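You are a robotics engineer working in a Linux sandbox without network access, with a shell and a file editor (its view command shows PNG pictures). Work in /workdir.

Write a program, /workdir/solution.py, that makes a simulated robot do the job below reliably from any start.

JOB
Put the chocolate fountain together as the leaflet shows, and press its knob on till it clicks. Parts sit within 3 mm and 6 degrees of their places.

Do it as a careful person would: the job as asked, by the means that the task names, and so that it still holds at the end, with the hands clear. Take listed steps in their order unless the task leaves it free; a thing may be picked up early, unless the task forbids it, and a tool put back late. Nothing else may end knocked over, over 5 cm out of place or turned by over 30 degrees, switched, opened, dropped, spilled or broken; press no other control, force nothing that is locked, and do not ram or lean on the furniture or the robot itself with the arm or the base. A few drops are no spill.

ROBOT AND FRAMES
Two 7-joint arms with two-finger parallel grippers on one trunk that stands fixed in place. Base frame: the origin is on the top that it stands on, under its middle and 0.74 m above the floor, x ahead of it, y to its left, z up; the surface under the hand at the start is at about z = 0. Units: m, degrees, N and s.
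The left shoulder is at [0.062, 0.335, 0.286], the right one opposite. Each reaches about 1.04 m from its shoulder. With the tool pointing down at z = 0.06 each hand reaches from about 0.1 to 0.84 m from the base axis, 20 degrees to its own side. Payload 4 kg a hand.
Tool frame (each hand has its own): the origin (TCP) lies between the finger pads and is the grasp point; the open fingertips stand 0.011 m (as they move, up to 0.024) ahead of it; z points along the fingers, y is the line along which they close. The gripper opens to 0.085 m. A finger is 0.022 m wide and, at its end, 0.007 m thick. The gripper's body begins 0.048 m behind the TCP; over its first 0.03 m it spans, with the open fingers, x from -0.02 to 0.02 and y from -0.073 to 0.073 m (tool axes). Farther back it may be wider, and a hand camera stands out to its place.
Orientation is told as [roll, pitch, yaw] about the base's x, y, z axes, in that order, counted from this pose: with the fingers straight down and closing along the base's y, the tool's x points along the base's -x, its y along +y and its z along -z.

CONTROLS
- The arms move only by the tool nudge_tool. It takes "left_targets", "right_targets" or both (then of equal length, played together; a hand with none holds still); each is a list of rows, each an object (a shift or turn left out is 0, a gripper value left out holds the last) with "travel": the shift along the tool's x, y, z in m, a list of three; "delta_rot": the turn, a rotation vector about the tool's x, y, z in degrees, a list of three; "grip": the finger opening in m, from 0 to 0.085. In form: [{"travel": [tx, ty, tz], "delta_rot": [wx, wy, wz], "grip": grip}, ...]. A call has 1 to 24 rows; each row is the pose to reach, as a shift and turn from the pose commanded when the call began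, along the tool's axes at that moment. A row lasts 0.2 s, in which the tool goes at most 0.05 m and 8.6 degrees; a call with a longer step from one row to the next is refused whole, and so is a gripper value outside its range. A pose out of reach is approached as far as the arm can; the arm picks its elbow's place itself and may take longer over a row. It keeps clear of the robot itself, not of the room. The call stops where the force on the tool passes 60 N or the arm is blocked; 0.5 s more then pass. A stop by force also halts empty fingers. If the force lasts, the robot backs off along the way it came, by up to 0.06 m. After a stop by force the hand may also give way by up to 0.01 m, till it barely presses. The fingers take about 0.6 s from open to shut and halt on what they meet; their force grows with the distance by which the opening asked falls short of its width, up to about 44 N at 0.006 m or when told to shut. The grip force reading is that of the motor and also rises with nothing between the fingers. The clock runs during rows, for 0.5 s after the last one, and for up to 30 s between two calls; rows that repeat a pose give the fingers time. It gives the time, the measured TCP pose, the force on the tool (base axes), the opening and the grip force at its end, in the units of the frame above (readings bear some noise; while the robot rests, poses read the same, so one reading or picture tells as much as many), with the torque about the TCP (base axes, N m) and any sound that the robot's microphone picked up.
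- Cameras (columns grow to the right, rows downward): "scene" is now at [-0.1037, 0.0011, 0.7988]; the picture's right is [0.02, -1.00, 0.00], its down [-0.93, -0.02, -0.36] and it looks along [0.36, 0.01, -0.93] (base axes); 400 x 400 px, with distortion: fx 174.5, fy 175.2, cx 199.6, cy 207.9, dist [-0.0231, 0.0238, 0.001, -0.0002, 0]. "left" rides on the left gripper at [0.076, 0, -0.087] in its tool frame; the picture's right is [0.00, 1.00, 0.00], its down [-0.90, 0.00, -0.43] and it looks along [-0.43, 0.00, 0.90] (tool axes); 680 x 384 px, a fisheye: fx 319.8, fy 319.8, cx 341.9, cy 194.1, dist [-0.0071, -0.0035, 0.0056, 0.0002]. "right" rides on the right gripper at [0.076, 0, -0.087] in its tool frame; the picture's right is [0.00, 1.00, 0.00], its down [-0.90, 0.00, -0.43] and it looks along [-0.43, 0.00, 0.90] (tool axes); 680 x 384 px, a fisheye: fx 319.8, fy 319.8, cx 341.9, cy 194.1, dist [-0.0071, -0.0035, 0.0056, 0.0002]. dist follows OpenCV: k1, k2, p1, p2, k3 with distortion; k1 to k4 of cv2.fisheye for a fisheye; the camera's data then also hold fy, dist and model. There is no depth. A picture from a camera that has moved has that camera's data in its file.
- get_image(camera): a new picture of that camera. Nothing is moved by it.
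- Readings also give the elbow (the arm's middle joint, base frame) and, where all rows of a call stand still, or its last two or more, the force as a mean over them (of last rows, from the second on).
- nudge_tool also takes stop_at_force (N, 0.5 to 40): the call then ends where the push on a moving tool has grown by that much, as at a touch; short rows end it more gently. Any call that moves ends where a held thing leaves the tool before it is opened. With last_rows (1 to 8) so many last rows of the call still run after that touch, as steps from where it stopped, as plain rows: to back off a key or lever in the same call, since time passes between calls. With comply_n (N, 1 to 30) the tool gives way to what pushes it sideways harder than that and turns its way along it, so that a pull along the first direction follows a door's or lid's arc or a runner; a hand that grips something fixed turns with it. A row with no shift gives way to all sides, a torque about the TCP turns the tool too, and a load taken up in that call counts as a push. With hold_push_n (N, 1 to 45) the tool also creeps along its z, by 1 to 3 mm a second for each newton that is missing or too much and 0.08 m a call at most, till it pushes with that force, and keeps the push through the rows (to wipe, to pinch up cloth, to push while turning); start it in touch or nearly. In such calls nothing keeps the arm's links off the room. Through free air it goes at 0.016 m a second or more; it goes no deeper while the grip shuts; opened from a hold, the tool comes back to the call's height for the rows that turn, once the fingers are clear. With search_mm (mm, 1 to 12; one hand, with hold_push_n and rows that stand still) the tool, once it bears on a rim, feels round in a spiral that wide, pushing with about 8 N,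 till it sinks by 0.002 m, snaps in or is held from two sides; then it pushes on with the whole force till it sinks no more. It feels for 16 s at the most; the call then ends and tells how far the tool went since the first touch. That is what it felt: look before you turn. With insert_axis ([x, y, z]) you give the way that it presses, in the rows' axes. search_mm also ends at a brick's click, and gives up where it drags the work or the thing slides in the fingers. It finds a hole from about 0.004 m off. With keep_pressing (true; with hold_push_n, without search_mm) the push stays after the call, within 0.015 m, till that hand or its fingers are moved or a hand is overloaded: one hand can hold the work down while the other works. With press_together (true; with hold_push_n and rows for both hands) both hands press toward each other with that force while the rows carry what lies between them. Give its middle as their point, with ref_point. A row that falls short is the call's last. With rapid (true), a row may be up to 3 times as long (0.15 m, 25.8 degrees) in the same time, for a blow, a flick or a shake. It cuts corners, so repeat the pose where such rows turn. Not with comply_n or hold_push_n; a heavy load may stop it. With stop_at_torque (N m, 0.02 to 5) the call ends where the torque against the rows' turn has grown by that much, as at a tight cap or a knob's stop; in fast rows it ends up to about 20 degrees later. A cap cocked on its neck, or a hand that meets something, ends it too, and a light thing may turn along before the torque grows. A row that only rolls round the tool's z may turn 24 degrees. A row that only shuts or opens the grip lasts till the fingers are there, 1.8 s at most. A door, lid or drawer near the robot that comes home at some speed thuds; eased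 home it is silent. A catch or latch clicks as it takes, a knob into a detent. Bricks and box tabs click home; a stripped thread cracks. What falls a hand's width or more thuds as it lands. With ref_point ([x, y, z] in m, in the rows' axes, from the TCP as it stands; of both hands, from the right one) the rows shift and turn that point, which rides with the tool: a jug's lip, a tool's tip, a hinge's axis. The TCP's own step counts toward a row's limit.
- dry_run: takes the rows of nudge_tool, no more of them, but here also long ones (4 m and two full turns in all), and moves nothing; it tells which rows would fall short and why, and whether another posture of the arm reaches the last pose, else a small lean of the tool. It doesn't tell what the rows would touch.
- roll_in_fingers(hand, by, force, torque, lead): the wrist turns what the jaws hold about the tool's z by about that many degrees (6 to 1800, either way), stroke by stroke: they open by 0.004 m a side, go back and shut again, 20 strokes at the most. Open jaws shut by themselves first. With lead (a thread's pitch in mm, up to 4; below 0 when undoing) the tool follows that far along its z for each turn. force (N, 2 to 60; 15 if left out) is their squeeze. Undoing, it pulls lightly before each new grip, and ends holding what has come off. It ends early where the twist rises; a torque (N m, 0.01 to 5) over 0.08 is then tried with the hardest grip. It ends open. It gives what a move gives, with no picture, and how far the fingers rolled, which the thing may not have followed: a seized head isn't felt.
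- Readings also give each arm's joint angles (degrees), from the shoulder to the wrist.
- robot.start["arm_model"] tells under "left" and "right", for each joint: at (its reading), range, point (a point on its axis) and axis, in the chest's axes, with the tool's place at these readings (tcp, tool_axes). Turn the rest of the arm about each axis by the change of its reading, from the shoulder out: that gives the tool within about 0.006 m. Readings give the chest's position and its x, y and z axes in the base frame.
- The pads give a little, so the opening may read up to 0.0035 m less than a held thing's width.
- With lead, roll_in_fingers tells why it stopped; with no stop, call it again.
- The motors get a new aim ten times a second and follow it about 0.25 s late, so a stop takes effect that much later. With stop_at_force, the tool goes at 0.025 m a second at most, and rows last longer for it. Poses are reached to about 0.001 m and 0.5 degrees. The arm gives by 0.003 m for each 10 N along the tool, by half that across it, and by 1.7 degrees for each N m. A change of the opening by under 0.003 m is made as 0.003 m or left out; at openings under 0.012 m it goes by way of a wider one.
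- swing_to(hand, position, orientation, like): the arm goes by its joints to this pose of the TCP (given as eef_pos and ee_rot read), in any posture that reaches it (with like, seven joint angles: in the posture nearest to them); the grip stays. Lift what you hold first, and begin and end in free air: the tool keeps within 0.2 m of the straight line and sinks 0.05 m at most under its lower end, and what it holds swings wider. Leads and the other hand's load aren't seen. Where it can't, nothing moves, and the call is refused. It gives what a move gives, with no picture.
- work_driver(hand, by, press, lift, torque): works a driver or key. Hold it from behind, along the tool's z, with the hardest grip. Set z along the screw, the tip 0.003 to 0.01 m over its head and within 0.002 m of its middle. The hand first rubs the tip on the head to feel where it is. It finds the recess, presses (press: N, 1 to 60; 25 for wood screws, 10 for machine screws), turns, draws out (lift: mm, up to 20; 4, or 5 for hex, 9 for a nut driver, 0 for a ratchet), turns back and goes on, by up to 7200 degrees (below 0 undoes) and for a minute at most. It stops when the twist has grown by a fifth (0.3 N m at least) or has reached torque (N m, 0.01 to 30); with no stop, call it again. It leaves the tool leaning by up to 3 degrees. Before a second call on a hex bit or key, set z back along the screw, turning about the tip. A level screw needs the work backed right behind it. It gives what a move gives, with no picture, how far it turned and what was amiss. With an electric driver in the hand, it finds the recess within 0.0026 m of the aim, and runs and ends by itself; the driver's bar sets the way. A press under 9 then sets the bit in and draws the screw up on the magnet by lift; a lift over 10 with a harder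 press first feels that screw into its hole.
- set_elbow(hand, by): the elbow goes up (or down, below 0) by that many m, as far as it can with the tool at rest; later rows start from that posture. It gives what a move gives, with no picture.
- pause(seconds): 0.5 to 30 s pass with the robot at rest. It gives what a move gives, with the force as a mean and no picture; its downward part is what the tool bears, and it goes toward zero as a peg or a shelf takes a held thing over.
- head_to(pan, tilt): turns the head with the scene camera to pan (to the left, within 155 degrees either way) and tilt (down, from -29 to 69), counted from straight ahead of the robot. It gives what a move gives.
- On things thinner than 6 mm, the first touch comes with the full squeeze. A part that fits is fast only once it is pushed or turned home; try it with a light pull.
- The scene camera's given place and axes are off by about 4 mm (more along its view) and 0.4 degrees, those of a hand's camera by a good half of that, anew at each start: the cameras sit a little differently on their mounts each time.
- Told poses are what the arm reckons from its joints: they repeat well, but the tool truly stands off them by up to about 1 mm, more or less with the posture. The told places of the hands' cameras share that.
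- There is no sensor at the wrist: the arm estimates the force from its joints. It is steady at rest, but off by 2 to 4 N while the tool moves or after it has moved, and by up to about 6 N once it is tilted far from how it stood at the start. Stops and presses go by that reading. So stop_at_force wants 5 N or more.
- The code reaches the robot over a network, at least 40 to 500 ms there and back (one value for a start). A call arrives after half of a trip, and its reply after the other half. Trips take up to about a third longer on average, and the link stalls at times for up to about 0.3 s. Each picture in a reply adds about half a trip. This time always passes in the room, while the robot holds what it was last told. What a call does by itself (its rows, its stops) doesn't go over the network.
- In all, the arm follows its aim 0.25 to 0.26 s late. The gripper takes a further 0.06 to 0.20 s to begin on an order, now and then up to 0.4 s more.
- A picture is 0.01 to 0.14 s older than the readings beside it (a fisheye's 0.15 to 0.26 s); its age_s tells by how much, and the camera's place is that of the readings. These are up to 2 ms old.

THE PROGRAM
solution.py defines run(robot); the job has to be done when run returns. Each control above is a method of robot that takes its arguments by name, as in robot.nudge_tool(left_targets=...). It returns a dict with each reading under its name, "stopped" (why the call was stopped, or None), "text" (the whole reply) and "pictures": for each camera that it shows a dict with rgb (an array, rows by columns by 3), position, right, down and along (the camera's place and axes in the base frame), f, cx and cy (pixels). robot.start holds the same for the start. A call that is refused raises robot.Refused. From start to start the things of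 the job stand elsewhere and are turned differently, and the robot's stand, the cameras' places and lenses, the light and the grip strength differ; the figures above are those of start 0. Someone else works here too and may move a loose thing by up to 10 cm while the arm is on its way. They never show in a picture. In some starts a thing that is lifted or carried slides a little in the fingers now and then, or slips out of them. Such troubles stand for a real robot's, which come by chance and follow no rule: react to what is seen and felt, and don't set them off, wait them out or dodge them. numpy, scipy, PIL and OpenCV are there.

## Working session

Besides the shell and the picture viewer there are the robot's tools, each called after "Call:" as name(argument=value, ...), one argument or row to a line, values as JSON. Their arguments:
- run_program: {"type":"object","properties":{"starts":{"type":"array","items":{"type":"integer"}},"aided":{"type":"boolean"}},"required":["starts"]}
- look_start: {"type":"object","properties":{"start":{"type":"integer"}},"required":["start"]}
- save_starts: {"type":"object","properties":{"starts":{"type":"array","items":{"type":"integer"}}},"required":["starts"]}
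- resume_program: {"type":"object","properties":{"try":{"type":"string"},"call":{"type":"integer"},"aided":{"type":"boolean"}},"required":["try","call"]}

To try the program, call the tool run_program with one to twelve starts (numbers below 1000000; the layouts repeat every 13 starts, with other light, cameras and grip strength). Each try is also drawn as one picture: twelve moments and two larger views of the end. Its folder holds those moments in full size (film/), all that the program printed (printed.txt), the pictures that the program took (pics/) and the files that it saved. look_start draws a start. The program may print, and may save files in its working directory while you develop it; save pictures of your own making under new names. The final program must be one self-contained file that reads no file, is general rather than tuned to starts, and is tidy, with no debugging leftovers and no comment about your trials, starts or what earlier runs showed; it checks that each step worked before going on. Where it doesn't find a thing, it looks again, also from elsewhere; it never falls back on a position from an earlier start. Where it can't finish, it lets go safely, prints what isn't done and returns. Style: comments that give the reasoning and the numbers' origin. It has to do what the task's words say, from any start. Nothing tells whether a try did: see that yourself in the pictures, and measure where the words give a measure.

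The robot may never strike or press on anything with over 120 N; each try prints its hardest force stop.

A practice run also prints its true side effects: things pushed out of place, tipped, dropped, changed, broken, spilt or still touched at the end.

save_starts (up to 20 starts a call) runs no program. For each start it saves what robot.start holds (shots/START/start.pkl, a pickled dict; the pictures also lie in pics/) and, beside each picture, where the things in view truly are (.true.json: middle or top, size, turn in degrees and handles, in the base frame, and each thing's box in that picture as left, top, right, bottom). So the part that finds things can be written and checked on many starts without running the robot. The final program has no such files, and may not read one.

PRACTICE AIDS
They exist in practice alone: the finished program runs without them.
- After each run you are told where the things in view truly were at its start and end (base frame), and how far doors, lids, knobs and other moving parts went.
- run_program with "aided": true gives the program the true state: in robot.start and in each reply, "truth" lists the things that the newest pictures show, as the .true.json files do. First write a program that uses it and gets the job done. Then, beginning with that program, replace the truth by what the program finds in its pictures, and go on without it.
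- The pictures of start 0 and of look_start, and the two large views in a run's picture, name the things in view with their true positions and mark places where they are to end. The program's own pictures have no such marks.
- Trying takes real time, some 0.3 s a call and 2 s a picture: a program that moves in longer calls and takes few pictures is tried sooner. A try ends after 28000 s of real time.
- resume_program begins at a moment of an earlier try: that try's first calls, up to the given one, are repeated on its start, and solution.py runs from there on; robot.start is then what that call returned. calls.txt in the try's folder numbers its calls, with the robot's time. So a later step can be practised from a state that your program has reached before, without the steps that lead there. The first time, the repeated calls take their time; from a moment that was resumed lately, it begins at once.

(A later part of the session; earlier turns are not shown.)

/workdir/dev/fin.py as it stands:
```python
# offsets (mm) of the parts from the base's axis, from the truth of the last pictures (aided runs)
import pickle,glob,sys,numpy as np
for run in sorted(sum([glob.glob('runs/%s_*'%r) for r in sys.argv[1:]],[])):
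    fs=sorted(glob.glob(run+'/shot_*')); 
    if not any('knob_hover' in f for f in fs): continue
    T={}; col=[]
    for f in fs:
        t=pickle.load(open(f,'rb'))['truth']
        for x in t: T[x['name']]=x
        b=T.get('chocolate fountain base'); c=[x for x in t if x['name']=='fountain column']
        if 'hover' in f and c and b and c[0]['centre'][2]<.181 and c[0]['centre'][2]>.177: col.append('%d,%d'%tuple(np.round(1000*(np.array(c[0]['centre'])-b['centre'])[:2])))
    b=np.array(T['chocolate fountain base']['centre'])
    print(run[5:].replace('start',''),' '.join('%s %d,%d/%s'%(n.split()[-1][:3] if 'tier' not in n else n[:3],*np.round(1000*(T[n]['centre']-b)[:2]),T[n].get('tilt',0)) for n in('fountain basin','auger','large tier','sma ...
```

Call:
run_program(
  starts=[41,42,43,44,45,46,47,48,49,50,51,52],
  aided=true,
)

```text
start 41: the program ran to its end; ended at 534 s after 359 calls; force stops 0; side effects: none; picture: runs/013_start41/film.png
truly, at the start (base frame, m): chocolate fountain base middle [0.217, 0.015, 0.056], turned -113.0 degrees; orange seal ring middle [0.155, 0.197, 0.015], turned -90.0 degrees; fountain basin middle [0.235, 0.352, 0.026], turned -90.0 degrees; auger middle [0.305, 0.197, 0.105], turned -90.0 degrees; fountain column middle [0.23, 0.197, 0.095], turned -90.0 degrees; spacer ring middle [0.155, -0.153, 0.021], turned -90.0 degrees; large tier middle [0.283, -0.188, 0.028], turned -90.0 degrees; spacer ring middle [0.155, -0.219, 0.021], turned -90.0 degrees; middle tier middle [0.295, -0.318, 0.028], turned -90.0 degrees; spacer ring middle [0.155, -0.285, 0.021], turned -90.0 degrees; small tier middle [0.227, -0.39, 0.028], turned -90.0 degrees; fountain crown middle [0.155, -0.353, 0.024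], turned -90.0 degrees; auger knob middle [0.21, -0.288, 0.022], turned -90.0 degrees; leaflet middle [0.553, -0.003, 0.133], turned -89.0 degrees; checked napkin middle [0.498, -0.354, 0.022], its own corners [[0.587, -0.297, 0.001], [0.525, -0.405, 0.001], [0.519, -0.43, 0.001], [0.391, -0.235, 0.001]], 26% lying open; tiers board middle [0.235, -0.278, 0.005], turned -90.0 degrees
truly, at the end (base frame, m): chocolate fountain base middle [0.217, 0.015, 0.056], turned -113.0 degrees; fountain basin middle [0.217, 0.016, 0.096], turned 180.0 degrees; auger middle [0.217, 0.015, 0.189], turned -120.0 degrees; fountain column middle [0.216, 0.016, 0.179], turned -80.0 degrees; spacer ring middle [0.217, 0.016, 0.169], turned -120.0 degrees; large tier middle [0.216, 0.016, 0.14], turned -100.0 degrees; spacer ring middle [0.216, 0.016, 0.123], turned -110.0 degrees; middle tier middle [0.216, 0.015, 0.186], turned -109.0 degrees; spacer ring middle [0.217, 0.016, 0.215], turned 160.0 degrees; small tier middle [0.217, 0.015, 0.232], turned -160.0 degrees; fountain crown middle [0.217, 0.016, 0.264], turned -140.0 degrees; auger knob middle [0.217, 0.015, 0.284], turned -141.0 degrees; basin board middle [0.235, 0.302, 0.018], turned -90.0 degrees; tiers board middle [0.235, -0.278, 0.005], turned -90.0 degrees; yellow t-shirt middle [0.513, 0.391, 0.032], its own corners (two of the hem, then the upper outer ends) [[0.434, 0.387, 0.001], [0.506, 0.395, 0.001], [0.562, 0.293, 0.001], [0.459, 0.468, 0.001]], the middle of its top edge [0.597, 0.369, 0.005], 21% lying open; checked napkin middle [0.498, -0.354, 0.022], its own corners [[0.587, -0.297, 0.001], [0.525, -0.405, 0.001], [0.519, -0.43, 0.001], [0.391, -0.235, 0.001]], 26% lying open

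start 42: the program ran to its end; ended at 581 s after 402 calls; force stops 0; side effects: none; picture: runs/013_start42/film.png
truly, at the start (base frame, m): chocolate fountain base middle [0.201, 0.028, 0.056], turned -75.0 degrees; orange seal ring middle [0.155, 0.197, 0.015], turned -90.0 degrees; fountain basin middle [0.235, 0.352, 0.026], turned -90.0 degrees; auger middle [0.305, 0.197, 0.105], turned -90.0 degrees; fountain column middle [0.23, 0.197, 0.095], turned -90.0 degrees; spacer ring middle [0.155, -0.153, 0.021], turned -90.0 degrees; large tier middle [0.283, -0.188, 0.028], turned -90.0 degrees; spacer ring middle [0.155, -0.219, 0.021], turned -90.0 degrees; middle tier middle [0.295, -0.318, 0.028], turned -90.0 degrees; spacer ring middle [0.155, -0.285, 0.021], turned -90.0 degrees; small tier middle [0.227, -0.39, 0.028], turned -90.0 degrees; fountain crown middle [0.155, -0.353, 0.024], turned -90.0 degrees; auger knob middle [0.21, -0.288, 0.022], turned -90.0 degrees; leaflet middle [0.521, 0.021, 0.133], turned -96.0 degrees; checked napkin middle [0.498, -0.354, 0.022], its own corners [[0.587, -0.296, 0.001], [0.525, -0.405, 0.001], [0.519, -0.43, 0.001], [0.391, -0.235, 0.001]], 26% lying open; tiers board middle [0.235, -0.278, 0.005], turned -90.0 degrees
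truly, at the end (base frame, m): chocolate fountain base middle [0.201, 0.028, 0.056], turned -75.0 degrees; fountain basin middle [0.2, 0.028, 0.096], turned 170.0 degrees; auger middle [0.2, 0.027, 0.189], turned -110.0 degrees; fountain column middle [0.2, 0.028, 0.179], turned -80.0 degrees; spacer ring middle [0.2, 0.028, 0.169], turned -120.0 degrees; large tier middle [0.199, 0.028, 0.14], turned -90.0 degrees; middle tier middle [0.2, 0.027, 0.186], turned -89.0 degrees; spacer ring middle [0.2, 0.027, 0.215], turned 170.0 degrees; small tier middle [0.201, 0.028, 0.232], turned -150.0 degrees; fountain crown middle [0.2, 0.028, 0.264], turned -130.0 degrees; auger knob middle [0.2, 0.027, 0.284], turned -130.0 degrees; basin board middle [0.235, 0.302, 0.018], turned -90.0 degrees; tiers board middle [0.235, -0.278, 0.005], turned -90.0 degrees; yellow t-shirt middle [0.513, 0.391, 0.032], its own corners (two of the hem, then the upper outer ends) [[0.434, 0.387, 0.001], [0.506, 0.395, 0.001], [0.562, 0.293, 0.001], [0.458, 0.468, 0.001]], the middle of its top edge [0.597, 0.369, 0.005], 21% lying open; checked napkin middle [0.498, -0.354, 0.022], its own corners [[0.587, -0.296, 0.001], [0.525, -0.405, 0.001], [0.519, -0.43, 0.001], [0.391, -0.235, 0.001]], 26% lying open
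The middle tier is no longer where it was.

start 43: the program ran to its end; ended at 7 s after 3 calls; force stops 0; side effects: none; picture: runs/013_start43/film.png
truly, at the start (base frame, m): chocolate fountain base middle [0.219, 0.023, 0.056], turned -93.0 degrees; orange seal ring middle [0.155, 0.197, 0.015], turned -90.0 degrees; fountain basin middle [0.235, 0.352, 0.026], turned -90.0 degrees; auger middle [0.305, 0.197, 0.105], turned -90.0 degrees; fountain column middle [0.23, 0.197, 0.095], turned -90.0 degrees; spacer ring middle [0.155, -0.153, 0.021], turned -90.0 degrees; large tier middle [0.283, -0.188, 0.028], turned -90.0 degrees; spacer ring middle [0.155, -0.219, 0.021], turned -90.0 degrees; middle tier middle [0.295, -0.318, 0.028], turned -90.0 degrees; spacer ring middle [0.155, -0.285, 0.021], turned -90.0 degrees; small tier middle [0.227, -0.39, 0.028], turned -90.0 degrees; fountain crown middle [0.155, -0.353, 0.024], turned -90.0 degrees; auger knob middle [0.21, -0.288, 0.022], turned -90.0 degrees; checked napkin middle [0.498, -0.354, 0.022], its own corners [[0.587, -0.297, 0.001], [0.525, -0.405, 0.001], [0.519, -0.43, 0.001], [0.391, -0.235, 0.001]], 26% lying open; leaflet middle [0.537, -0.011, 0.133], turned -94.0 degrees; tiers board middle [0.235, -0.278, 0.005], turned -90.0 degrees
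truly, at the end (base frame, m): chocolate fountain base middle [0.219, 0.023, 0.056], turned -93.0 degrees; orange seal ring middle [0.155, 0.197, 0.015], turned -90.0 degrees; fountain basin middle [0.235, 0.352, 0.026], turned -90.0 degrees; auger middle [0.305, 0.197, 0.105], turned -90.0 degrees; fountain column middle [0.23, 0.197, 0.095], turned -90.0 degrees; spacer ring middle [0.155, -0.153, 0.021], turned -90.0 degrees; large tier middle [0.283, -0.188, 0.028], turned -90.0 degrees; spacer ring middle [0.155, -0.219, 0.021], turned -90.0 degrees; middle tier middle [0.295, -0.318, 0.028], turned -90.0 degrees; spacer ring middle [0.155, -0.285, 0.021], turned -90.0 degrees; small tier middle [0.227, -0.39, 0.028], turned -90.0 degrees; fountain crown middle [0.155, -0.353, 0.024], turned -90.0 degrees; auger knob middle [0.21, -0.288, 0.022], turned -90.0 degrees; tiers board middle [0.235, -0.278, 0.005], turned -90.0 degrees; basin board middle [0.235, 0.302, 0.018], turned -90.0 degrees; checked napkin middle [0.498, -0.354, 0.022], its own corners [[0.587, -0.297, 0.001], [0.525, -0.405, 0.001], [0.519, -0.43, 0.001], [0.391, -0.235, 0.001]], 26% lying open
Stopped, since the right arm has no clear way back. Still to be put on: seal, basin, auger, column, spacer, large tier, spacer, middle tier, spacer, small tier, crown, knob.
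Stopped, since the right arm has no clear way back. Still to be put on: seal, basin, auger, column, spacer, large tier, spacer, middle tier, spacer, small tier, crown, knob.

start 44: the program ran to its end; ended at 521 s after 356 calls; force stops 0; side effects: none; picture: runs/013_start44/film.png
truly, at the start (base frame, m): chocolate fountain base middle [0.19, 0.012, 0.056], turned -103.0 degrees; orange seal ring middle [0.155, 0.197, 0.015], turned -90.0 degrees; fountain basin middle [0.235, 0.352, 0.026], turned -90.0 degrees; auger middle [0.305, 0.197, 0.105], turned -90.0 degrees; fountain column middle [0.23, 0.197, 0.095], turned -90.0 degrees; spacer ring middle [0.155, -0.153, 0.021], turned -90.0 degrees; large tier middle [0.283, -0.188, 0.028], turned -90.0 degrees; spacer ring middle [0.155, -0.219, 0.021], turned -90.0 degrees; middle tier middle [0.295, -0.318, 0.028], turned -90.0 degrees; spacer ring middle [0.155, -0.285, 0.021], turned -90.0 degrees; small tier middle [0.227, -0.39, 0.028], turned -90.0 degrees; fountain crown middle [0.155, -0.353, 0.024], turned -90.0 degrees; auger knob middle [0.21, -0.288, 0.022], turned -90.0 degrees; leaflet middle [0.543, -0.007, 0.133], turned -90.0 degrees; tiers board middle [0.235, -0.278, 0.005], turned -90.0 degrees; checked napkin middle [0.498, -0.354, 0.022], its own corners [[0.587, -0.297, 0.001], [0.525, -0.405, 0.001], [0.519, -0.43, 0.001], [0.391, -0.235, 0.001]], 26% lying open
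truly, at the end (base frame, m): chocolate fountain base middle [0.19, 0.012, 0.056], turned -103.0 degrees; fountain basin middle [0.19, 0.012, 0.096], turned -110.0 degrees; auger middle [0.19, 0.012, 0.189], turned -91.0 degrees; fountain column middle [0.19, 0.013, 0.179], turned -90.0 degrees; spacer ring middle [0.19, 0.012, 0.169], turned -120.0 degrees; large tier middle [0.189, 0.012, 0.14], turned -91.0 degrees; spacer ring middle [0.19, 0.013, 0.123], turned -100.0 degrees; middle tier middle [0.19, 0.012, 0.186], turned -109.0 degrees; spacer ring middle [0.19, 0.012, 0.215], turned 170.0 degrees; small tier middle [0.189, 0.012, 0.232], turned -160.0 degrees; fountain crown middle [0.189, 0.012, 0.264], turned -130.0 degrees; auger knob middle [0.19, 0.012, 0.284], turned -131.0 degrees; basin board middle [0.235, 0.302, 0.018], turned -90.0 degrees; tiers board middle [0.235, -0.278, 0.005], turned -90.0 degrees; yellow t-shirt middle [0.513, 0.391, 0.032], its own corners (two of the hem, then the upper outer ends) [[0.434, 0.387, 0.001], [0.506, 0.395, 0.001], [0.562, 0.293, 0.001], [0.459, 0.468, 0.001]], the middle of its top edge [0.597, 0.369, 0.005], 21% lying open; checked napkin middle [0.498, -0.354, 0.022], its own corners [[0.587, -0.297, 0.001], [0.525, -0.405, 0.001], [0.519, -0.43, 0.001], [0.391, -0.235, 0.001]], 26% lying open

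start 45: the program ran to its end; ended at 546 s after 361 calls; force stops 0; side effects: none; picture: runs/013_start45/film.png
truly, at the start (base frame, m): chocolate fountain base middle [0.201, 0.015, 0.056], turned -85.0 degrees; orange seal ring middle [0.155, 0.197, 0.015], turned -90.0 degrees; fountain basin middle [0.235, 0.352, 0.026], turned -90.0 degrees; auger middle [0.305, 0.197, 0.105], turned -90.0 degrees; fountain column middle [0.23, 0.197, 0.095], turned -90.0 degrees; spacer ring middle [0.155, -0.153, 0.021], turned -90.0 degrees; large tier middle [0.283, -0.188, 0.028], turned -90.0 degrees; spacer ring middle [0.155, -0.219, 0.021], turned -90.0 degrees; middle tier middle [0.295, -0.318, 0.028], turned -90.0 degrees; spacer ring middle [0.155, -0.285, 0.021], turned -90.0 degrees; small tier middle [0.227, -0.39, 0.028], turned -90.0 degrees; fountain crown middle [0.155, -0.353, 0.024], turned -90.0 degrees; auger knob middle [0.21, -0.288, 0.022], turned -90.0 degrees; leaflet middle [0.532, 0.022, 0.133], turned -88.0 degrees; checked napkin middle [0.498, -0.354, 0.022], its own corners [[0.587, -0.297, 0.001], [0.525, -0.405, 0.001], [0.519, -0.43, 0.001], [0.391, -0.235, 0.001]], 26% lying open; tiers board middle [0.235, -0.278, 0.005], turned -90.0 degrees
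truly, at the end (base frame, m): chocolate fountain base middle [0.201, 0.015, 0.056], turned -85.0 degrees; fountain basin middle [0.201, 0.016, 0.096], turned 157.0 degrees; auger middle [0.201, 0.015, 0.189], turned -92.0 degrees; fountain column middle [0.2, 0.015, 0.179], turned -91.0 degrees; spacer ring middle [0.2, 0.014, 0.169], turned -117.0 degrees; large tier middle [0.2, 0.015, 0.14], turned -90.0 degrees; spacer ring middle [0.2, 0.015, 0.123], turned -96.0 degrees; middle tier middle [0.201, 0.014, 0.186], turned -110.0 degrees; spacer ring middle [0.201, 0.014, 0.215], turned 170.0 degrees; small tier middle [0.201, 0.014, 0.232], turned -151.0 degrees; fountain crown middle [0.2, 0.014, 0.264], turned -135.0 degrees; auger knob middle [0.201, 0.015, 0.284], turned -131.0 degrees; basin board middle [0.235, 0.302, 0.018], turned -90.0 degrees; tiers board middle [0.235, -0.278, 0.005], turned -90.0 degrees; yellow t-shirt middle [0.513, 0.391, 0.032], its own corners (two of the hem, then the upper outer ends) [[0.434, 0.387, 0.001], [0.506, 0.395, 0.001], [0.562, 0.293, 0.001], [0.459, 0.468, 0.001]], the middle of its top edge [0.597, 0.369, 0.005], 21% lying open; checked napkin middle [0.498, -0.354, 0.022], its own corners [[0.587, -0.297, 0.001], [0.525, -0.405, 0.001], [0.519, -0.43, 0.001], [0.391, -0.235, 0.001]], 26% lying open

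start 46: the program ran to its end; ended at 600 s after 409 calls; force stops 0; side effects: none; picture: runs/013_start46/film.png
truly, at the start (base frame, m): chocolate fountain base middle [0.204, 0.018, 0.056], turned -113.0 degrees; orange seal ring middle [0.155, 0.197, 0.015], turned -90.0 degrees; fountain basin middle [0.235, 0.352, 0.026], turned -90.0 degrees; auger middle [0.305, 0.197, 0.105], turned -90.0 degrees; fountain column middle [0.23, 0.197, 0.095], turned -90.0 degrees; spacer ring middle [0.155, -0.153, 0.021], turned -90.0 degrees; large tier middle [0.283, -0.188, 0.028], turned -90.0 degrees; spacer ring middle [0.155, -0.219, 0.021], turned -90.0 degrees; middle tier middle [0.295, -0.318, 0.028], turned -90.0 degrees; spacer ring middle [0.155, -0.285, 0.021], turned -90.0 degrees; small tier middle [0.227, -0.39, 0.028], turned -90.0 degrees; fountain crown middle [0.155, -0.353, 0.024], turned -90.0 degrees; auger knob middle [0.21, -0.288, 0.022], turned -90.0 degrees; leaflet middle [0.525, 0.016, 0.133], turned -90.0 degrees; tiers board middle [0.235, -0.278, 0.005], turned -90.0 degrees; checked napkin middle [0.498, -0.354, 0.022], its own corners [[0.587, -0.297, 0.001], [0.525, -0.405, 0.001], [0.519, -0.43, 0.001], [0.391, -0.235, 0.001]], 26% lying open
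truly, at the end (base frame, m): chocolate fountain base middle [0.204, 0.018, 0.056], turned -113.0 degrees; fountain basin middle [0.203, 0.018, 0.096], turned 160.0 degrees; auger middle [0.204, 0.018, 0.189], turned -120.0 degrees; fountain column middle [0.203, 0.018, 0.179], turned -90.0 degrees; large tier middle [0.203, 0.018, 0.14], turned -90.0 degrees; middle tier middle [0.204, 0.018, 0.186], turned -105.0 degrees; spacer ring middle [0.204, 0.019, 0.215], turned 170.0 degrees; small tier middle [0.204, 0.019, 0.232], turned 173.0 degrees; fountain crown middle [0.204, 0.019, 0.264], turned -120.0 degrees; auger knob middle [0.204, 0.018, 0.284], turned -154.0 degrees; basin board middle [0.235, 0.302, 0.018], turned -90.0 degrees; tiers board middle [0.235, -0.278, 0.005], turned -90.0 degrees; yellow t-shirt middle [0.513, 0.391, 0.032], its own corners (two of the hem, then the upper outer ends) [[0.434, 0.387, 0.001], [0.506, 0.395, 0.001], [0.562, 0.293, 0.001], [0.459, 0.468, 0.001]], the middle of its top edge [0.597, 0.369, 0.005], 21% lying open; checked napkin middle [0.498, -0.354, 0.022], its own corners [[0.587, -0.297, 0.001], [0.525, -0.405, 0.001], [0.519, -0.43, 0.001], [0.391, -0.235, 0.001]], 26% lying open
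The small tier slipped out of the fingers.

start 47: the program ran to its end; ended at 577 s after 358 calls; force stops 0; side effects: none; picture: runs/013_start47/film.png
truly, at the start (base frame, m): chocolate fountain base middle [0.185, 0.001, 0.056], turned -73.0 degrees; orange seal ring middle [0.155, 0.197, 0.015], turned -90.0 degrees; fountain basin middle [0.235, 0.352, 0.026], turned -90.0 degrees; auger middle [0.305, 0.197, 0.105], turned -90.0 degrees; fountain column middle [0.23, 0.197, 0.095], turned -90.0 degrees; spacer ring middle [0.155, -0.153, 0.021], turned -90.0 degrees; large tier middle [0.283, -0.188, 0.028], turned -90.0 degrees; spacer ring middle [0.155, -0.219, 0.021], turned -90.0 degrees; middle tier middle [0.295, -0.318, 0.028], turned -90.0 degrees; spacer ring middle [0.155, -0.285, 0.021], turned -90.0 degrees; small tier middle [0.227, -0.39, 0.028], turned -90.0 degrees; fountain crown middle [0.155, -0.353, 0.024], turned -90.0 degrees; auger knob middle [0.21, -0.288, 0.022], turned -90.0 degrees; leaflet middle [0.523, 0.031, 0.133], turned -87.0 degrees; checked napkin middle [0.498, -0.354, 0.022], its own corners [[0.587, -0.297, 0.001], [0.525, -0.405, 0.001], [0.519, -0.43, 0.001], [0.391, -0.235, 0.001]], 26% lying open; tiers board middle [0.235, -0.278, 0.005], turned -90.0 degrees
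truly, at the end (base frame, m): chocolate fountain base middle [0.185, 0.001, 0.056], turned -73.0 degrees; fountain basin middle [0.185, 0.002, 0.096], turned -80.0 degrees; auger middle [0.185, 0.002, 0.189], turned -90.0 degrees; fountain column middle [0.184, 0.001, 0.179], turned -90.0 degrees; spacer ring middle [0.184, 0.001, 0.169], turned -120.0 degrees; large tier middle [0.184, 0.001, 0.14], turned -90.0 degrees; spacer ring middle [0.184, 0.002, 0.123], turned -100.0 degrees; middle tier middle [0.184, 0.001, 0.186], turned -100.0 degrees; spacer ring middle [0.184, 0.001, 0.215], turned 170.0 degrees; small tier middle [0.184, 0.001, 0.232], turned -151.0 degrees; fountain crown middle [0.184, 0.001, 0.264], turned -131.0 degrees; auger knob middle [0.185, 0.002, 0.284], turned -131.0 degrees; basin board middle [0.235, 0.302, 0.018], turned -90.0 degrees; tiers board middle [0.235, -0.278, 0.005], turned -90.0 degrees; yellow t-shirt middle [0.513, 0.391, 0.032], its own corners (two of the hem, then the upper outer ends) [[0.434, 0.387, 0.001], [0.506, 0.395, 0.001], [0.562, 0.293, 0.001], [0.459, 0.468, 0.001]], the middle of its top edge [0.597, 0.369, 0.005], 21% lying open; checked napkin middle [0.498, -0.354, 0.022], its own corners [[0.587, -0.297, 0.001], [0.525, -0.405, 0.001], [0.519, -0.43, 0.001], [0.391, -0.235, 0.001]], 26% lying open

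start 48: the program ran to its end; ended at 774 s after 446 calls; force stops 0; side effects: none; picture: runs/013_start48/film.png
truly, at the start (base frame, m): chocolate fountain base middle [0.211, 0.002, 0.056], turned -83.0 degrees; orange seal ring middle [0.155, 0.197, 0.015], turned -90.0 degrees; fountain basin middle [0.235, 0.352, 0.026], turned -90.0 degrees; auger middle [0.305, 0.197, 0.105], turned -90.0 degrees; fountain column middle [0.23, 0.197, 0.095], turned -90.0 degrees; spacer ring middle [0.155, -0.153, 0.021], turned -90.0 degrees; large tier middle [0.283, -0.188, 0.028], turned -90.0 degrees; spacer ring middle [0.155, -0.219, 0.021], turned -90.0 degrees; middle tier middle [0.295, -0.318, 0.028], turned -90.0 degrees; spacer ring middle [0.155, -0.285, 0.021], turned -90.0 degrees; small tier middle [0.227, -0.39, 0.028], turned -90.0 degrees; fountain crown middle [0.155, -0.353, 0.024], turned -90.0 degrees; auger knob middle [0.21, -0.288, 0.022], turned -90.0 degrees; leaflet middle [0.521, 0.035, 0.133], turned -94.0 degrees; tiers board middle [0.235, -0.278, 0.005], turned -90.0 degrees; checked napkin middle [0.498, -0.354, 0.022], its own corners [[0.587, -0.296, 0.001], [0.525, -0.405, 0.001], [0.519, -0.43, 0.001], [0.391, -0.235, 0.001]], 26% lying open
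truly, at the end (base frame, m): chocolate fountain base middle [0.211, 0.002, 0.056], turned -83.0 degrees; fountain basin middle [0.211, 0.001, 0.096], turned -70.0 degrees; auger middle [0.211, 0.002, 0.189], turned -91.0 degrees; fountain column middle [0.211, 0.002, 0.179], turned -90.0 degrees; spacer ring middle [0.211, 0.002, 0.169], turned -110.0 degrees; large tier middle [0.211, 0.002, 0.14], turned -90.0 degrees; middle tier middle [0.211, 0.001, 0.186], turned -110.0 degrees; spacer ring middle [0.211, 0.002, 0.215], turned 160.0 degrees; small tier middle [0.211, 0.001, 0.232], turned -150.0 degrees; fountain crown middle [0.211, 0.003, 0.264], turned -140.0 degrees; auger knob middle [0.211, 0.002, 0.284], turned -142.0 degrees; basin board middle [0.235, 0.302, 0.018], turned -90.0 degrees; tiers board middle [0.235, -0.278, 0.005], turned -90.0 degrees; yellow t-shirt middle [0.513, 0.391, 0.032], its own corners (two of the hem, then the upper outer ends) [[0.434, 0.387, 0.001], [0.506, 0.395, 0.001], [0.562, 0.293, 0.001], [0.458, 0.468, 0.001]], the middle of its top edge [0.597, 0.369, 0.005], 21% lying open; checked napkin middle [0.498, -0.354, 0.022], its own corners [[0.587, -0.296, 0.001], [0.525, -0.405, 0.001], [0.519, -0.43, 0.001], [0.391, -0.235, 0.001]], 26% lying open
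The basin slipped out of the fingers.
The spacer is no longer where it was.

start 49: the program ran to its end; ended at 645 s after 422 calls; force stops 0; side effects: none; picture: runs/013_start49/film.png
truly, at the start (base frame, m): chocolate fountain base middle [0.191, -0.003, 0.056], turned -77.0 degrees; orange seal ring middle [0.155, 0.197, 0.015], turned -90.0 degrees; fountain basin middle [0.235, 0.352, 0.026], turned -90.0 degrees; auger middle [0.305, 0.197, 0.105], turned -90.0 degrees; fountain column middle [0.23, 0.197, 0.095], turned -90.0 degrees; spacer ring middle [0.155, -0.153, 0.021], turned -90.0 degrees; large tier middle [0.283, -0.188, 0.028], turned -90.0 degrees; spacer ring middle [0.155, -0.219, 0.021], turned -90.0 degrees; middle tier middle [0.295, -0.318, 0.028], turned -90.0 degrees; spacer ring middle [0.155, -0.285, 0.021], turned -90.0 degrees; small tier middle [0.227, -0.39, 0.028], turned -90.0 degrees; fountain crown middle [0.155, -0.353, 0.024], turned -90.0 degrees; auger knob middle [0.21, -0.288, 0.022], turned -90.0 degrees; leaflet middle [0.547, -0.015, 0.133], turned -88.0 degrees; checked napkin middle [0.498, -0.354, 0.022], its own corners [[0.587, -0.297, 0.001], [0.525, -0.405, 0.001], [0.519, -0.43, 0.001], [0.391, -0.235, 0.001]], 26% lying open; basin board middle [0.235, 0.302, 0.018], turned -90.0 degrees
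truly, at the end (base frame, m): chocolate fountain base middle [0.191, -0.003, 0.056], turned -77.0 degrees; fountain basin middle [0.191, -0.003, 0.096], turned 160.0 degrees; auger middle [0.191, -0.003, 0.189], turned -90.0 degrees; fountain column middle [0.19, -0.002, 0.179], turned -90.0 degrees; spacer ring middle [0.191, -0.002, 0.169], turned -120.0 degrees; large tier middle [0.19, -0.002, 0.14], turned -90.0 degrees; spacer ring middle [0.19, -0.002, 0.123], turned -100.0 degrees; middle tier middle [0.19, -0.003, 0.186], turned -110.0 degrees; spacer ring middle [0.191, -0.002, 0.215], turned 171.0 degrees; small tier middle [0.19, -0.002, 0.232], turned -150.0 degrees; fountain crown middle [0.191, -0.003, 0.264], turned -130.0 degrees; auger knob middle [0.191, -0.003, 0.284], turned -131.0 degrees; basin board middle [0.235, 0.302, 0.018], turned -90.0 degrees; tiers board middle [0.235, -0.278, 0.005], turned -90.0 degrees; yellow t-shirt middle [0.513, 0.391, 0.032], its own corners (two of the hem, then the upper outer ends) [[0.434, 0.387, 0.001], [0.506, 0.395, 0.001], [0.562, 0.293, 0.001], [0.459, 0.468, 0.001]], the middle of its top edge [0.597, 0.369, 0.005], 21% lying open; checked napkin middle [0.498, -0.354, 0.022], its own corners [[0.587, -0.297, 0.001], [0.525, -0.405, 0.001], [0.519, -0.43, 0.001], [0.391, -0.235, 0.001]], 26% lying open
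The seal is no longer where it was.

start 50: the program ran to its end; ended at 630 s after 401 calls; force stops 0; side effects: none; picture: runs/013_start50/film.png
truly, at the start (base frame, m): chocolate fountain base middle [0.218, 0.014, 0.056], turned -92.0 degrees; orange seal ring middle [0.155, 0.197, 0.015], turned -90.0 degrees; fountain basin middle [0.235, 0.352, 0.026], turned -90.0 degrees; auger middle [0.305, 0.197, 0.105], turned -90.0 degrees; fountain column middle [0.23, 0.197, 0.095], turned -90.0 degrees; spacer ring middle [0.155, -0.153, 0.021], turned -90.0 degrees; large tier middle [0.283, -0.188, 0.028], turned -90.0 degrees; spacer ring middle [0.155, -0.219, 0.021], turned -90.0 degrees; middle tier middle [0.295, -0.318, 0.028], turned -90.0 degrees; spacer ring middle [0.155, -0.285, 0.021], turned -90.0 degrees; small tier middle [0.227, -0.39, 0.028], turned -90.0 degrees; fountain crown middle [0.155, -0.353, 0.024], turned -90.0 degrees; auger knob middle [0.21, -0.288, 0.022], turned -90.0 degrees; leaflet middle [0.523, 0.023, 0.133], turned -87.0 degrees; checked napkin middle [0.498, -0.354, 0.022], its own corners [[0.587, -0.297, 0.001], [0.525, -0.405, 0.001], [0.519, -0.43, 0.001], [0.391, -0.235, 0.001]], 26% lying open; tiers board middle [0.235, -0.278, 0.005], turned -90.0 degrees
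truly, at the end (base frame, m): chocolate fountain base middle [0.218, 0.014, 0.056], turned -92.0 degrees; fountain basin middle [0.217, 0.015, 0.096], turned -130.0 degrees; auger middle [0.217, 0.014, 0.189], turned -119.0 degrees; fountain column middle [0.218, 0.015, 0.179], turned -88.0 degrees; spacer ring middle [0.218, 0.015, 0.169], turned -120.0 degrees; large tier middle [0.217, 0.015, 0.14], turned -100.0 degrees; spacer ring middle [0.217, 0.016, 0.123], turned -110.0 degrees; middle tier middle [0.218, 0.014, 0.186], turned -110.0 degrees; spacer ring middle [0.218, 0.014, 0.215], turned 160.0 degrees; small tier middle [0.218, 0.014, 0.232], turned -160.0 degrees; fountain crown middle [0.218, 0.015, 0.264], turned -140.0 degrees; auger knob middle [0.217, 0.014, 0.284], turned -130.0 degrees; basin board middle [0.235, 0.302, 0.018], turned -90.0 degrees; tiers board middle [0.235, -0.278, 0.005], turned -90.0 degrees; yellow t-shirt middle [0.513, 0.391, 0.032], its own corners (two of the hem, then the upper outer ends) [[0.434, 0.387, 0.001], [0.506, 0.395, 0.001], [0.562, 0.293, 0.001], [0.459, 0.468, 0.001]], the middle of its top edge [0.597, 0.369, 0.005], 21% lying open; checked napkin middle [0.498, -0.354, 0.022], its own corners [[0.587, -0.297, 0.001], [0.525, -0.405, 0.001], [0.519, -0.43, 0.001], [0.391, -0.235, 0.001]], 26% lying open
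The basin is no longer where it was.

start 51: the program ran to its end; ended at 526 s after 356 calls; force stops 0; side effects: none; picture: runs/013_start51/film.png
truly, at the start (base frame, m): chocolate fountain base middle [0.186, 0.019, 0.056], turned -90.0 degrees; orange seal ring middle [0.155, 0.197, 0.015], turned -90.0 degrees; fountain basin middle [0.235, 0.352, 0.026], turned -90.0 degrees; auger middle [0.305, 0.197, 0.105], turned -90.0 degrees; fountain column middle [0.23, 0.197, 0.095], turned -90.0 degrees; spacer ring middle [0.155, -0.153, 0.021], turned -90.0 degrees; large tier middle [0.283, -0.188, 0.028], turned -90.0 degrees; spacer ring middle [0.155, -0.219, 0.021], turned -90.0 degrees; middle tier middle [0.295, -0.318, 0.028], turned -90.0 degrees; spacer ring middle [0.155, -0.285, 0.021], turned -90.0 degrees; small tier middle [0.227, -0.39, 0.028], turned -90.0 degrees; fountain crown middle [0.155, -0.353, 0.024], turned -90.0 degrees; auger knob middle [0.21, -0.288, 0.022], turned -90.0 degrees; leaflet middle [0.538, 0.023, 0.133], turned -84.0 degrees; checked napkin middle [0.498, -0.354, 0.022], its own corners [[0.587, -0.297, 0.001], [0.525, -0.405, 0.001], [0.519, -0.43, 0.001], [0.391, -0.235, 0.001]], 26% lying open; tiers board middle [0.235, -0.278, 0.005], turned -90.0 degrees
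truly, at the end (base frame, m): chocolate fountain base middle [0.186, 0.019, 0.056], turned -90.0 degrees; fountain basin middle [0.187, 0.019, 0.096], turned -100.0 degrees; auger middle [0.187, 0.019, 0.189], turned -91.0 degrees; fountain column middle [0.186, 0.019, 0.179], turned -90.0 degrees; spacer ring middle [0.186, 0.019, 0.169], turned -120.0 degrees; large tier middle [0.186, 0.019, 0.14], turned -90.0 degrees; spacer ring middle [0.186, 0.02, 0.123], turned -100.0 degrees; middle tier middle [0.186, 0.019, 0.186], turned -110.0 degrees; spacer ring middle [0.187, 0.019, 0.215], turned 174.0 degrees; small tier middle [0.186, 0.018, 0.232], turned -161.0 degrees; fountain crown middle [0.187, 0.019, 0.264], turned -136.0 degrees; auger knob middle [0.187, 0.019, 0.284], turned -131.0 degrees; basin board middle [0.235, 0.302, 0.018], turned -90.0 degrees; tiers board middle [0.235, -0.278, 0.005], turned -90.0 degrees; yellow t-shirt middle [0.513, 0.391, 0.032], its own corners (two of the hem, then the upper outer ends) [[0.434, 0.387, 0.001], [0.506, 0.395, 0.001], [0.562, 0.293, 0.001], [0.459, 0.468, 0.001]], the middle of its top edge [0.597, 0.369, 0.005], 21% lying open; checked napkin middle [0.498, -0.354, 0.022], its own corners [[0.587, -0.297, 0.001], [0.525, -0.405, 0.001], [0.519, -0.43, 0.001], [0.391, -0.235, 0.001]], 26% lying open

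start 52: the program ran to its end; ended at 529 s after 359 calls; force stops 0; side effects: none; picture: runs/013_start52/film.png
truly, at the start (base frame, m): chocolate fountain base middle [0.225, 0.023, 0.056], turned -108.0 degrees; orange seal ring middle [0.155, 0.197, 0.015], turned -90.0 degrees; fountain basin middle [0.235, 0.352, 0.026], turned -90.0 degrees; auger middle [0.305, 0.197, 0.105], turned -90.0 degrees; fountain column middle [0.23, 0.197, 0.095], turned -90.0 degrees; spacer ring middle [0.155, -0.153, 0.021], turned -90.0 degrees; large tier middle [0.283, -0.188, 0.028], turned -90.0 degrees; spacer ring middle [0.155, -0.219, 0.021], turned -90.0 degrees; middle tier middle [0.295, -0.318, 0.028], turned -90.0 degrees; spacer ring middle [0.155, -0.285, 0.021], turned -90.0 degrees; small tier middle [0.227, -0.39, 0.028], turned -90.0 degrees; fountain crown middle [0.155, -0.353, 0.024], turned -90.0 degrees; auger knob middle [0.21, -0.288, 0.022], turned -90.0 degrees; tiers board middle [0.235, -0.278, 0.005], turned -90.0 degrees; checked napkin middle [0.498, -0.354, 0.022], its own corners [[0.587, -0.296, 0.001], [0.525, -0.405, 0.001], [0.519, -0.43, 0.001], [0.391, -0.235, 0.001]], 26% lying open; leaflet middle [0.526, 0.034, 0.133], turned -84.0 degrees
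truly, at the end (base frame, m): chocolate fountain base middle [0.225, 0.023, 0.056], turned -108.0 degrees; fountain basin middle [0.225, 0.024, 0.096], turned 170.0 degrees; auger middle [0.225, 0.023, 0.189], turned -120.0 degrees; fountain column middle [0.224, 0.024, 0.179], turned -80.0 degrees; spacer ring middle [0.224, 0.025, 0.169], turned -130.0 degrees; large tier middle [0.224, 0.025, 0.14], turned -100.0 degrees; spacer ring middle [0.224, 0.024, 0.123], turned -110.0 degrees; middle tier middle [0.224, 0.025, 0.186], turned -110.0 degrees; spacer ring middle [0.225, 0.025, 0.215], turned 160.0 degrees; small tier middle [0.224, 0.024, 0.232], turned -160.0 degrees; fountain crown middle [0.225, 0.025, 0.264], turned -140.0 degrees; auger knob middle [0.225, 0.023, 0.284], turned -130.0 degrees; basin board middle [0.235, 0.302, 0.018], turned -90.0 degrees; tiers board middle [0.235, -0.278, 0.005], turned -90.0 degrees; yellow t-shirt middle [0.513, 0.391, 0.032], its own corners (two of the hem, then the upper outer ends) [[0.434, 0.387, 0.001], [0.506, 0.395, 0.001], [0.562, 0.293, 0.001], [0.458, 0.468, 0.001]], the middle of its top edge [0.597, 0.369, 0.005], 21% lying open; checked napkin middle [0.498, -0.354, 0.022], its own corners [[0.587, -0.296, 0.001], [0.525, -0.405, 0.001], [0.519, -0.43, 0.001], [0.391, -0.235, 0.001]], 26% lying open
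```

```bash
cd /workdir; export OMP_NUM_THREADS=1 OPENBLAS_NUM_THREADS=1; cp solution.py dev/sol_013.py
cat runs/013_start43/log.txt; cut -c1-600 runs/013_start43/calls.txt; ls shots; python3 dev/fin.py 013; grep -h "centre" runs/013_*/log.txt | awk '{$1="";print}' | tr -d '\n' | sed 's/centre//g' | cut -c1-1500
```

```text
t3 SURVEY (0,)
t7 == Stopped, since the right arm has no clear way back. Still to be put on: seal, basin, auger, column, spacer, large tier, spacer, middle tier, spacer, small tier, crown, knob.
t7 == Stopped, since the right arm has no clear way back. Still to be put on: seal, basin, auger, column, spacer, large tier, spacer, middle tier, spacer, small tier, crown, knob.
1 1.6 s nudge_tool
2 3.0 s nudge_tool
3 6.7 s swing_to
0
1
10
11
12
2
3
4
5
6
7
8
9
013_41 bas 0,1/0 aug 0,0/0 lar -1,1/0 sma 0,0/0 cro 0,1/0 | col 0,1 0,1 -1,1 -1,1 -1,1 -1,1 -1,1 -1,1 -1,1 -1,1 -1,1 -1,1 -1,1 -1,1 -1,1
013_42 bas -1,0/0 aug 0,0/0 lar -2,0/0 sma 0,0/0 cro -1,0/0 | col -1,0 -1,0 -1,1 -1,1 -1,0 -1,0 -1,0 -1,0 -1,0 -1,0 -1,0 -1,0 -1,0 -1,0 -1,0
013_44 bas 0,0/0 aug 0,0/0 lar -1,0/0 sma -1,0/0 cro -1,0/0 | col 0,0 0,0 0,1 0,1 0,1 0,1 0,1 0,1 0,1 0,1 0,1 0,1 0,1 0,1 0,1
013_45 bas 0,1/0 aug 0,0/0 lar -1,0/0 sma 0,-2/0 cro -1,-1/0 | col -1,1 -1,1 -1,1 -1,1 -1,0 -1,0 -1,1 -1,1 -1,1 -1,1 -1,1 -1,1 -1,-1 -1,-1 -1,0
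013_46 bas -1,0/0 aug 0,0/0 lar -1,0/0 sma 0,1/0 cro 0,1/0 | col -1,1 -1,1 -1,1 -1,1 -1,0 -1,0 -1,0 -1,0 0,0 0,0 0,0 0,0 -1,0 -1,0 -1,0
013_47 bas 0,1/0 aug 0,1/0 lar -1,0/0 sma -1,-2/0 cro -2,-1/0 | col 0,0 0,0 -1,1 -1,1 -1,1 -1,1 -1,1 -1,1 -1,1 -1,1 -1,1 -1,1 -1,-1 -1,-1 -1,0
013_48 bas 0,-1/0 aug 0,0/0 lar 0,0/0 sma 0,-1/0 cro 0,1/0 | col 0,0 0,0 0,0 0,0 0,0 0,0 0,0 0,0 0,0 0,0 0,0 0,0 0,0 0,0 0,0
013_49 bas 0,0/0 aug 0,0/0 lar -1,1/0 sma -1,1/0 cro 0,0/0 | col 0,1 0,1 -1,1 -1,1 -1,1 -1,1 -1,1 -1,1 -1,1 -1,1 -1,1 -1,1 -1,1 -1,1 -1,1
013_50 bas -1,1/0 aug 0,0/0 lar -1,1/0 sma 0,0/0 cro 0,0/0 | col -2,0 -2,0 -1,1 -1,1 -1,2 -1,2 -1,2 -1,2 0,1 0,1 0,1 0,1 0,1 0,1 0,1
013_51 bas 1,0/0 aug 0,0/0 lar 0,0/0 sma 0,-2/0 cro 0,-1/0 | col 1,0 1,0 0,1 0,1 0,0 0,0 0,1 0,1 0,0 0,0 0,1 0,1 0,-1 0,-1 0,0
013_52 bas 0,1/0 aug -1,0/0 lar -1,2/0 sma -1,1/0 cro 0,2/0 | col -1,1 -1,1 -1,1 -1,1 -1,1 -1,1 -1,1 -1,1 -1,1 -1,1 -1,1 -1,1 -1,1 -1,1 -1,1
  [-0.7 -0.5]  [ 0. -0.4]  [ 0.1 -0.2]  [ 0.7 -0.7]  [ 0.1 -0.8]  [ 0.7 -0.8]  [-0.5 -0.6]  [0.5 0.2]  [ 0.8 -0.7]  [ 0.1 -0.7]  [ 1.2 -1.7]  [0.1 0.6]  [ 2.1 -1.1]  [ 0. -0.5]  [1. 0.6]  [-0.8 -0.6]  [ 0.2 -0.3]  [ 0.5 -0.9]  [ 0.1 -0.5]  [ 0. -1.1]  [0.7 0.7]  [ 0.9 -0.8]  [ 0.4 -0.7]  [-0.1 0.2]  [ 1.1 -0.7]  [ 1.1 -0.2]  [ 2.3 -5.5]  [0.1 0.7]  [ 0.5 -0.2]  [-0.8 -0.4]  [0.4 0.4]  [ 1. -0.4]  [-0.6 0.5]  [-0.2 0.3]  [-0.3 -0.2]  [-0.4 0.1]  [1.4 1.2]  [ 0.2 -0. ]  [ 1.1 -0.5]  [ 0.5 -0.8]  [-0.4 -4.8]  [0.8 0.5]  [-1. -0.5]  [-0.7 0.4]  [ 0.2 -0.3]  [ 0.6 -1.9]  [-0.9 0.5]  [ 1. -2.3]  [-1. 0.]  [-0. -1.3]  [-0.8 -0.2]  [ 0.4 -0.1]  [ 0.7 -1.2]  [ 0.8 -0.7]  [ 0.7 -1.1]  [-0.5 -1.1]  [1.3 0.2]  [0.2 3.1]  [-0. -0.3]  [-0.2 -2. ]  [-1.5 -1.3]  [-0.3 -1.1]  [-1.7 -1.1]  [-0.5 0.4]  [-1.3 0.2]  [-0.1 0.2]  [ 1.6 -1. ]  [-0.4 0.7]  [-0.1 -5.3]  [0.7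 0.5]  [0.9 0.3]  [0.3 0.2]  [ 0.2 -0.5]  [ 0.5 -0.2]  [ 0. -1.7]  [ 0.1 -1.6]  [ 0.4 -1.9]
```

Call:
save_starts(
  starts=[43],
)

```text
shots/43: start.pkl, pics/000_scene.true.json, pics/000_right.true.json, pics/000_left.true.json
```

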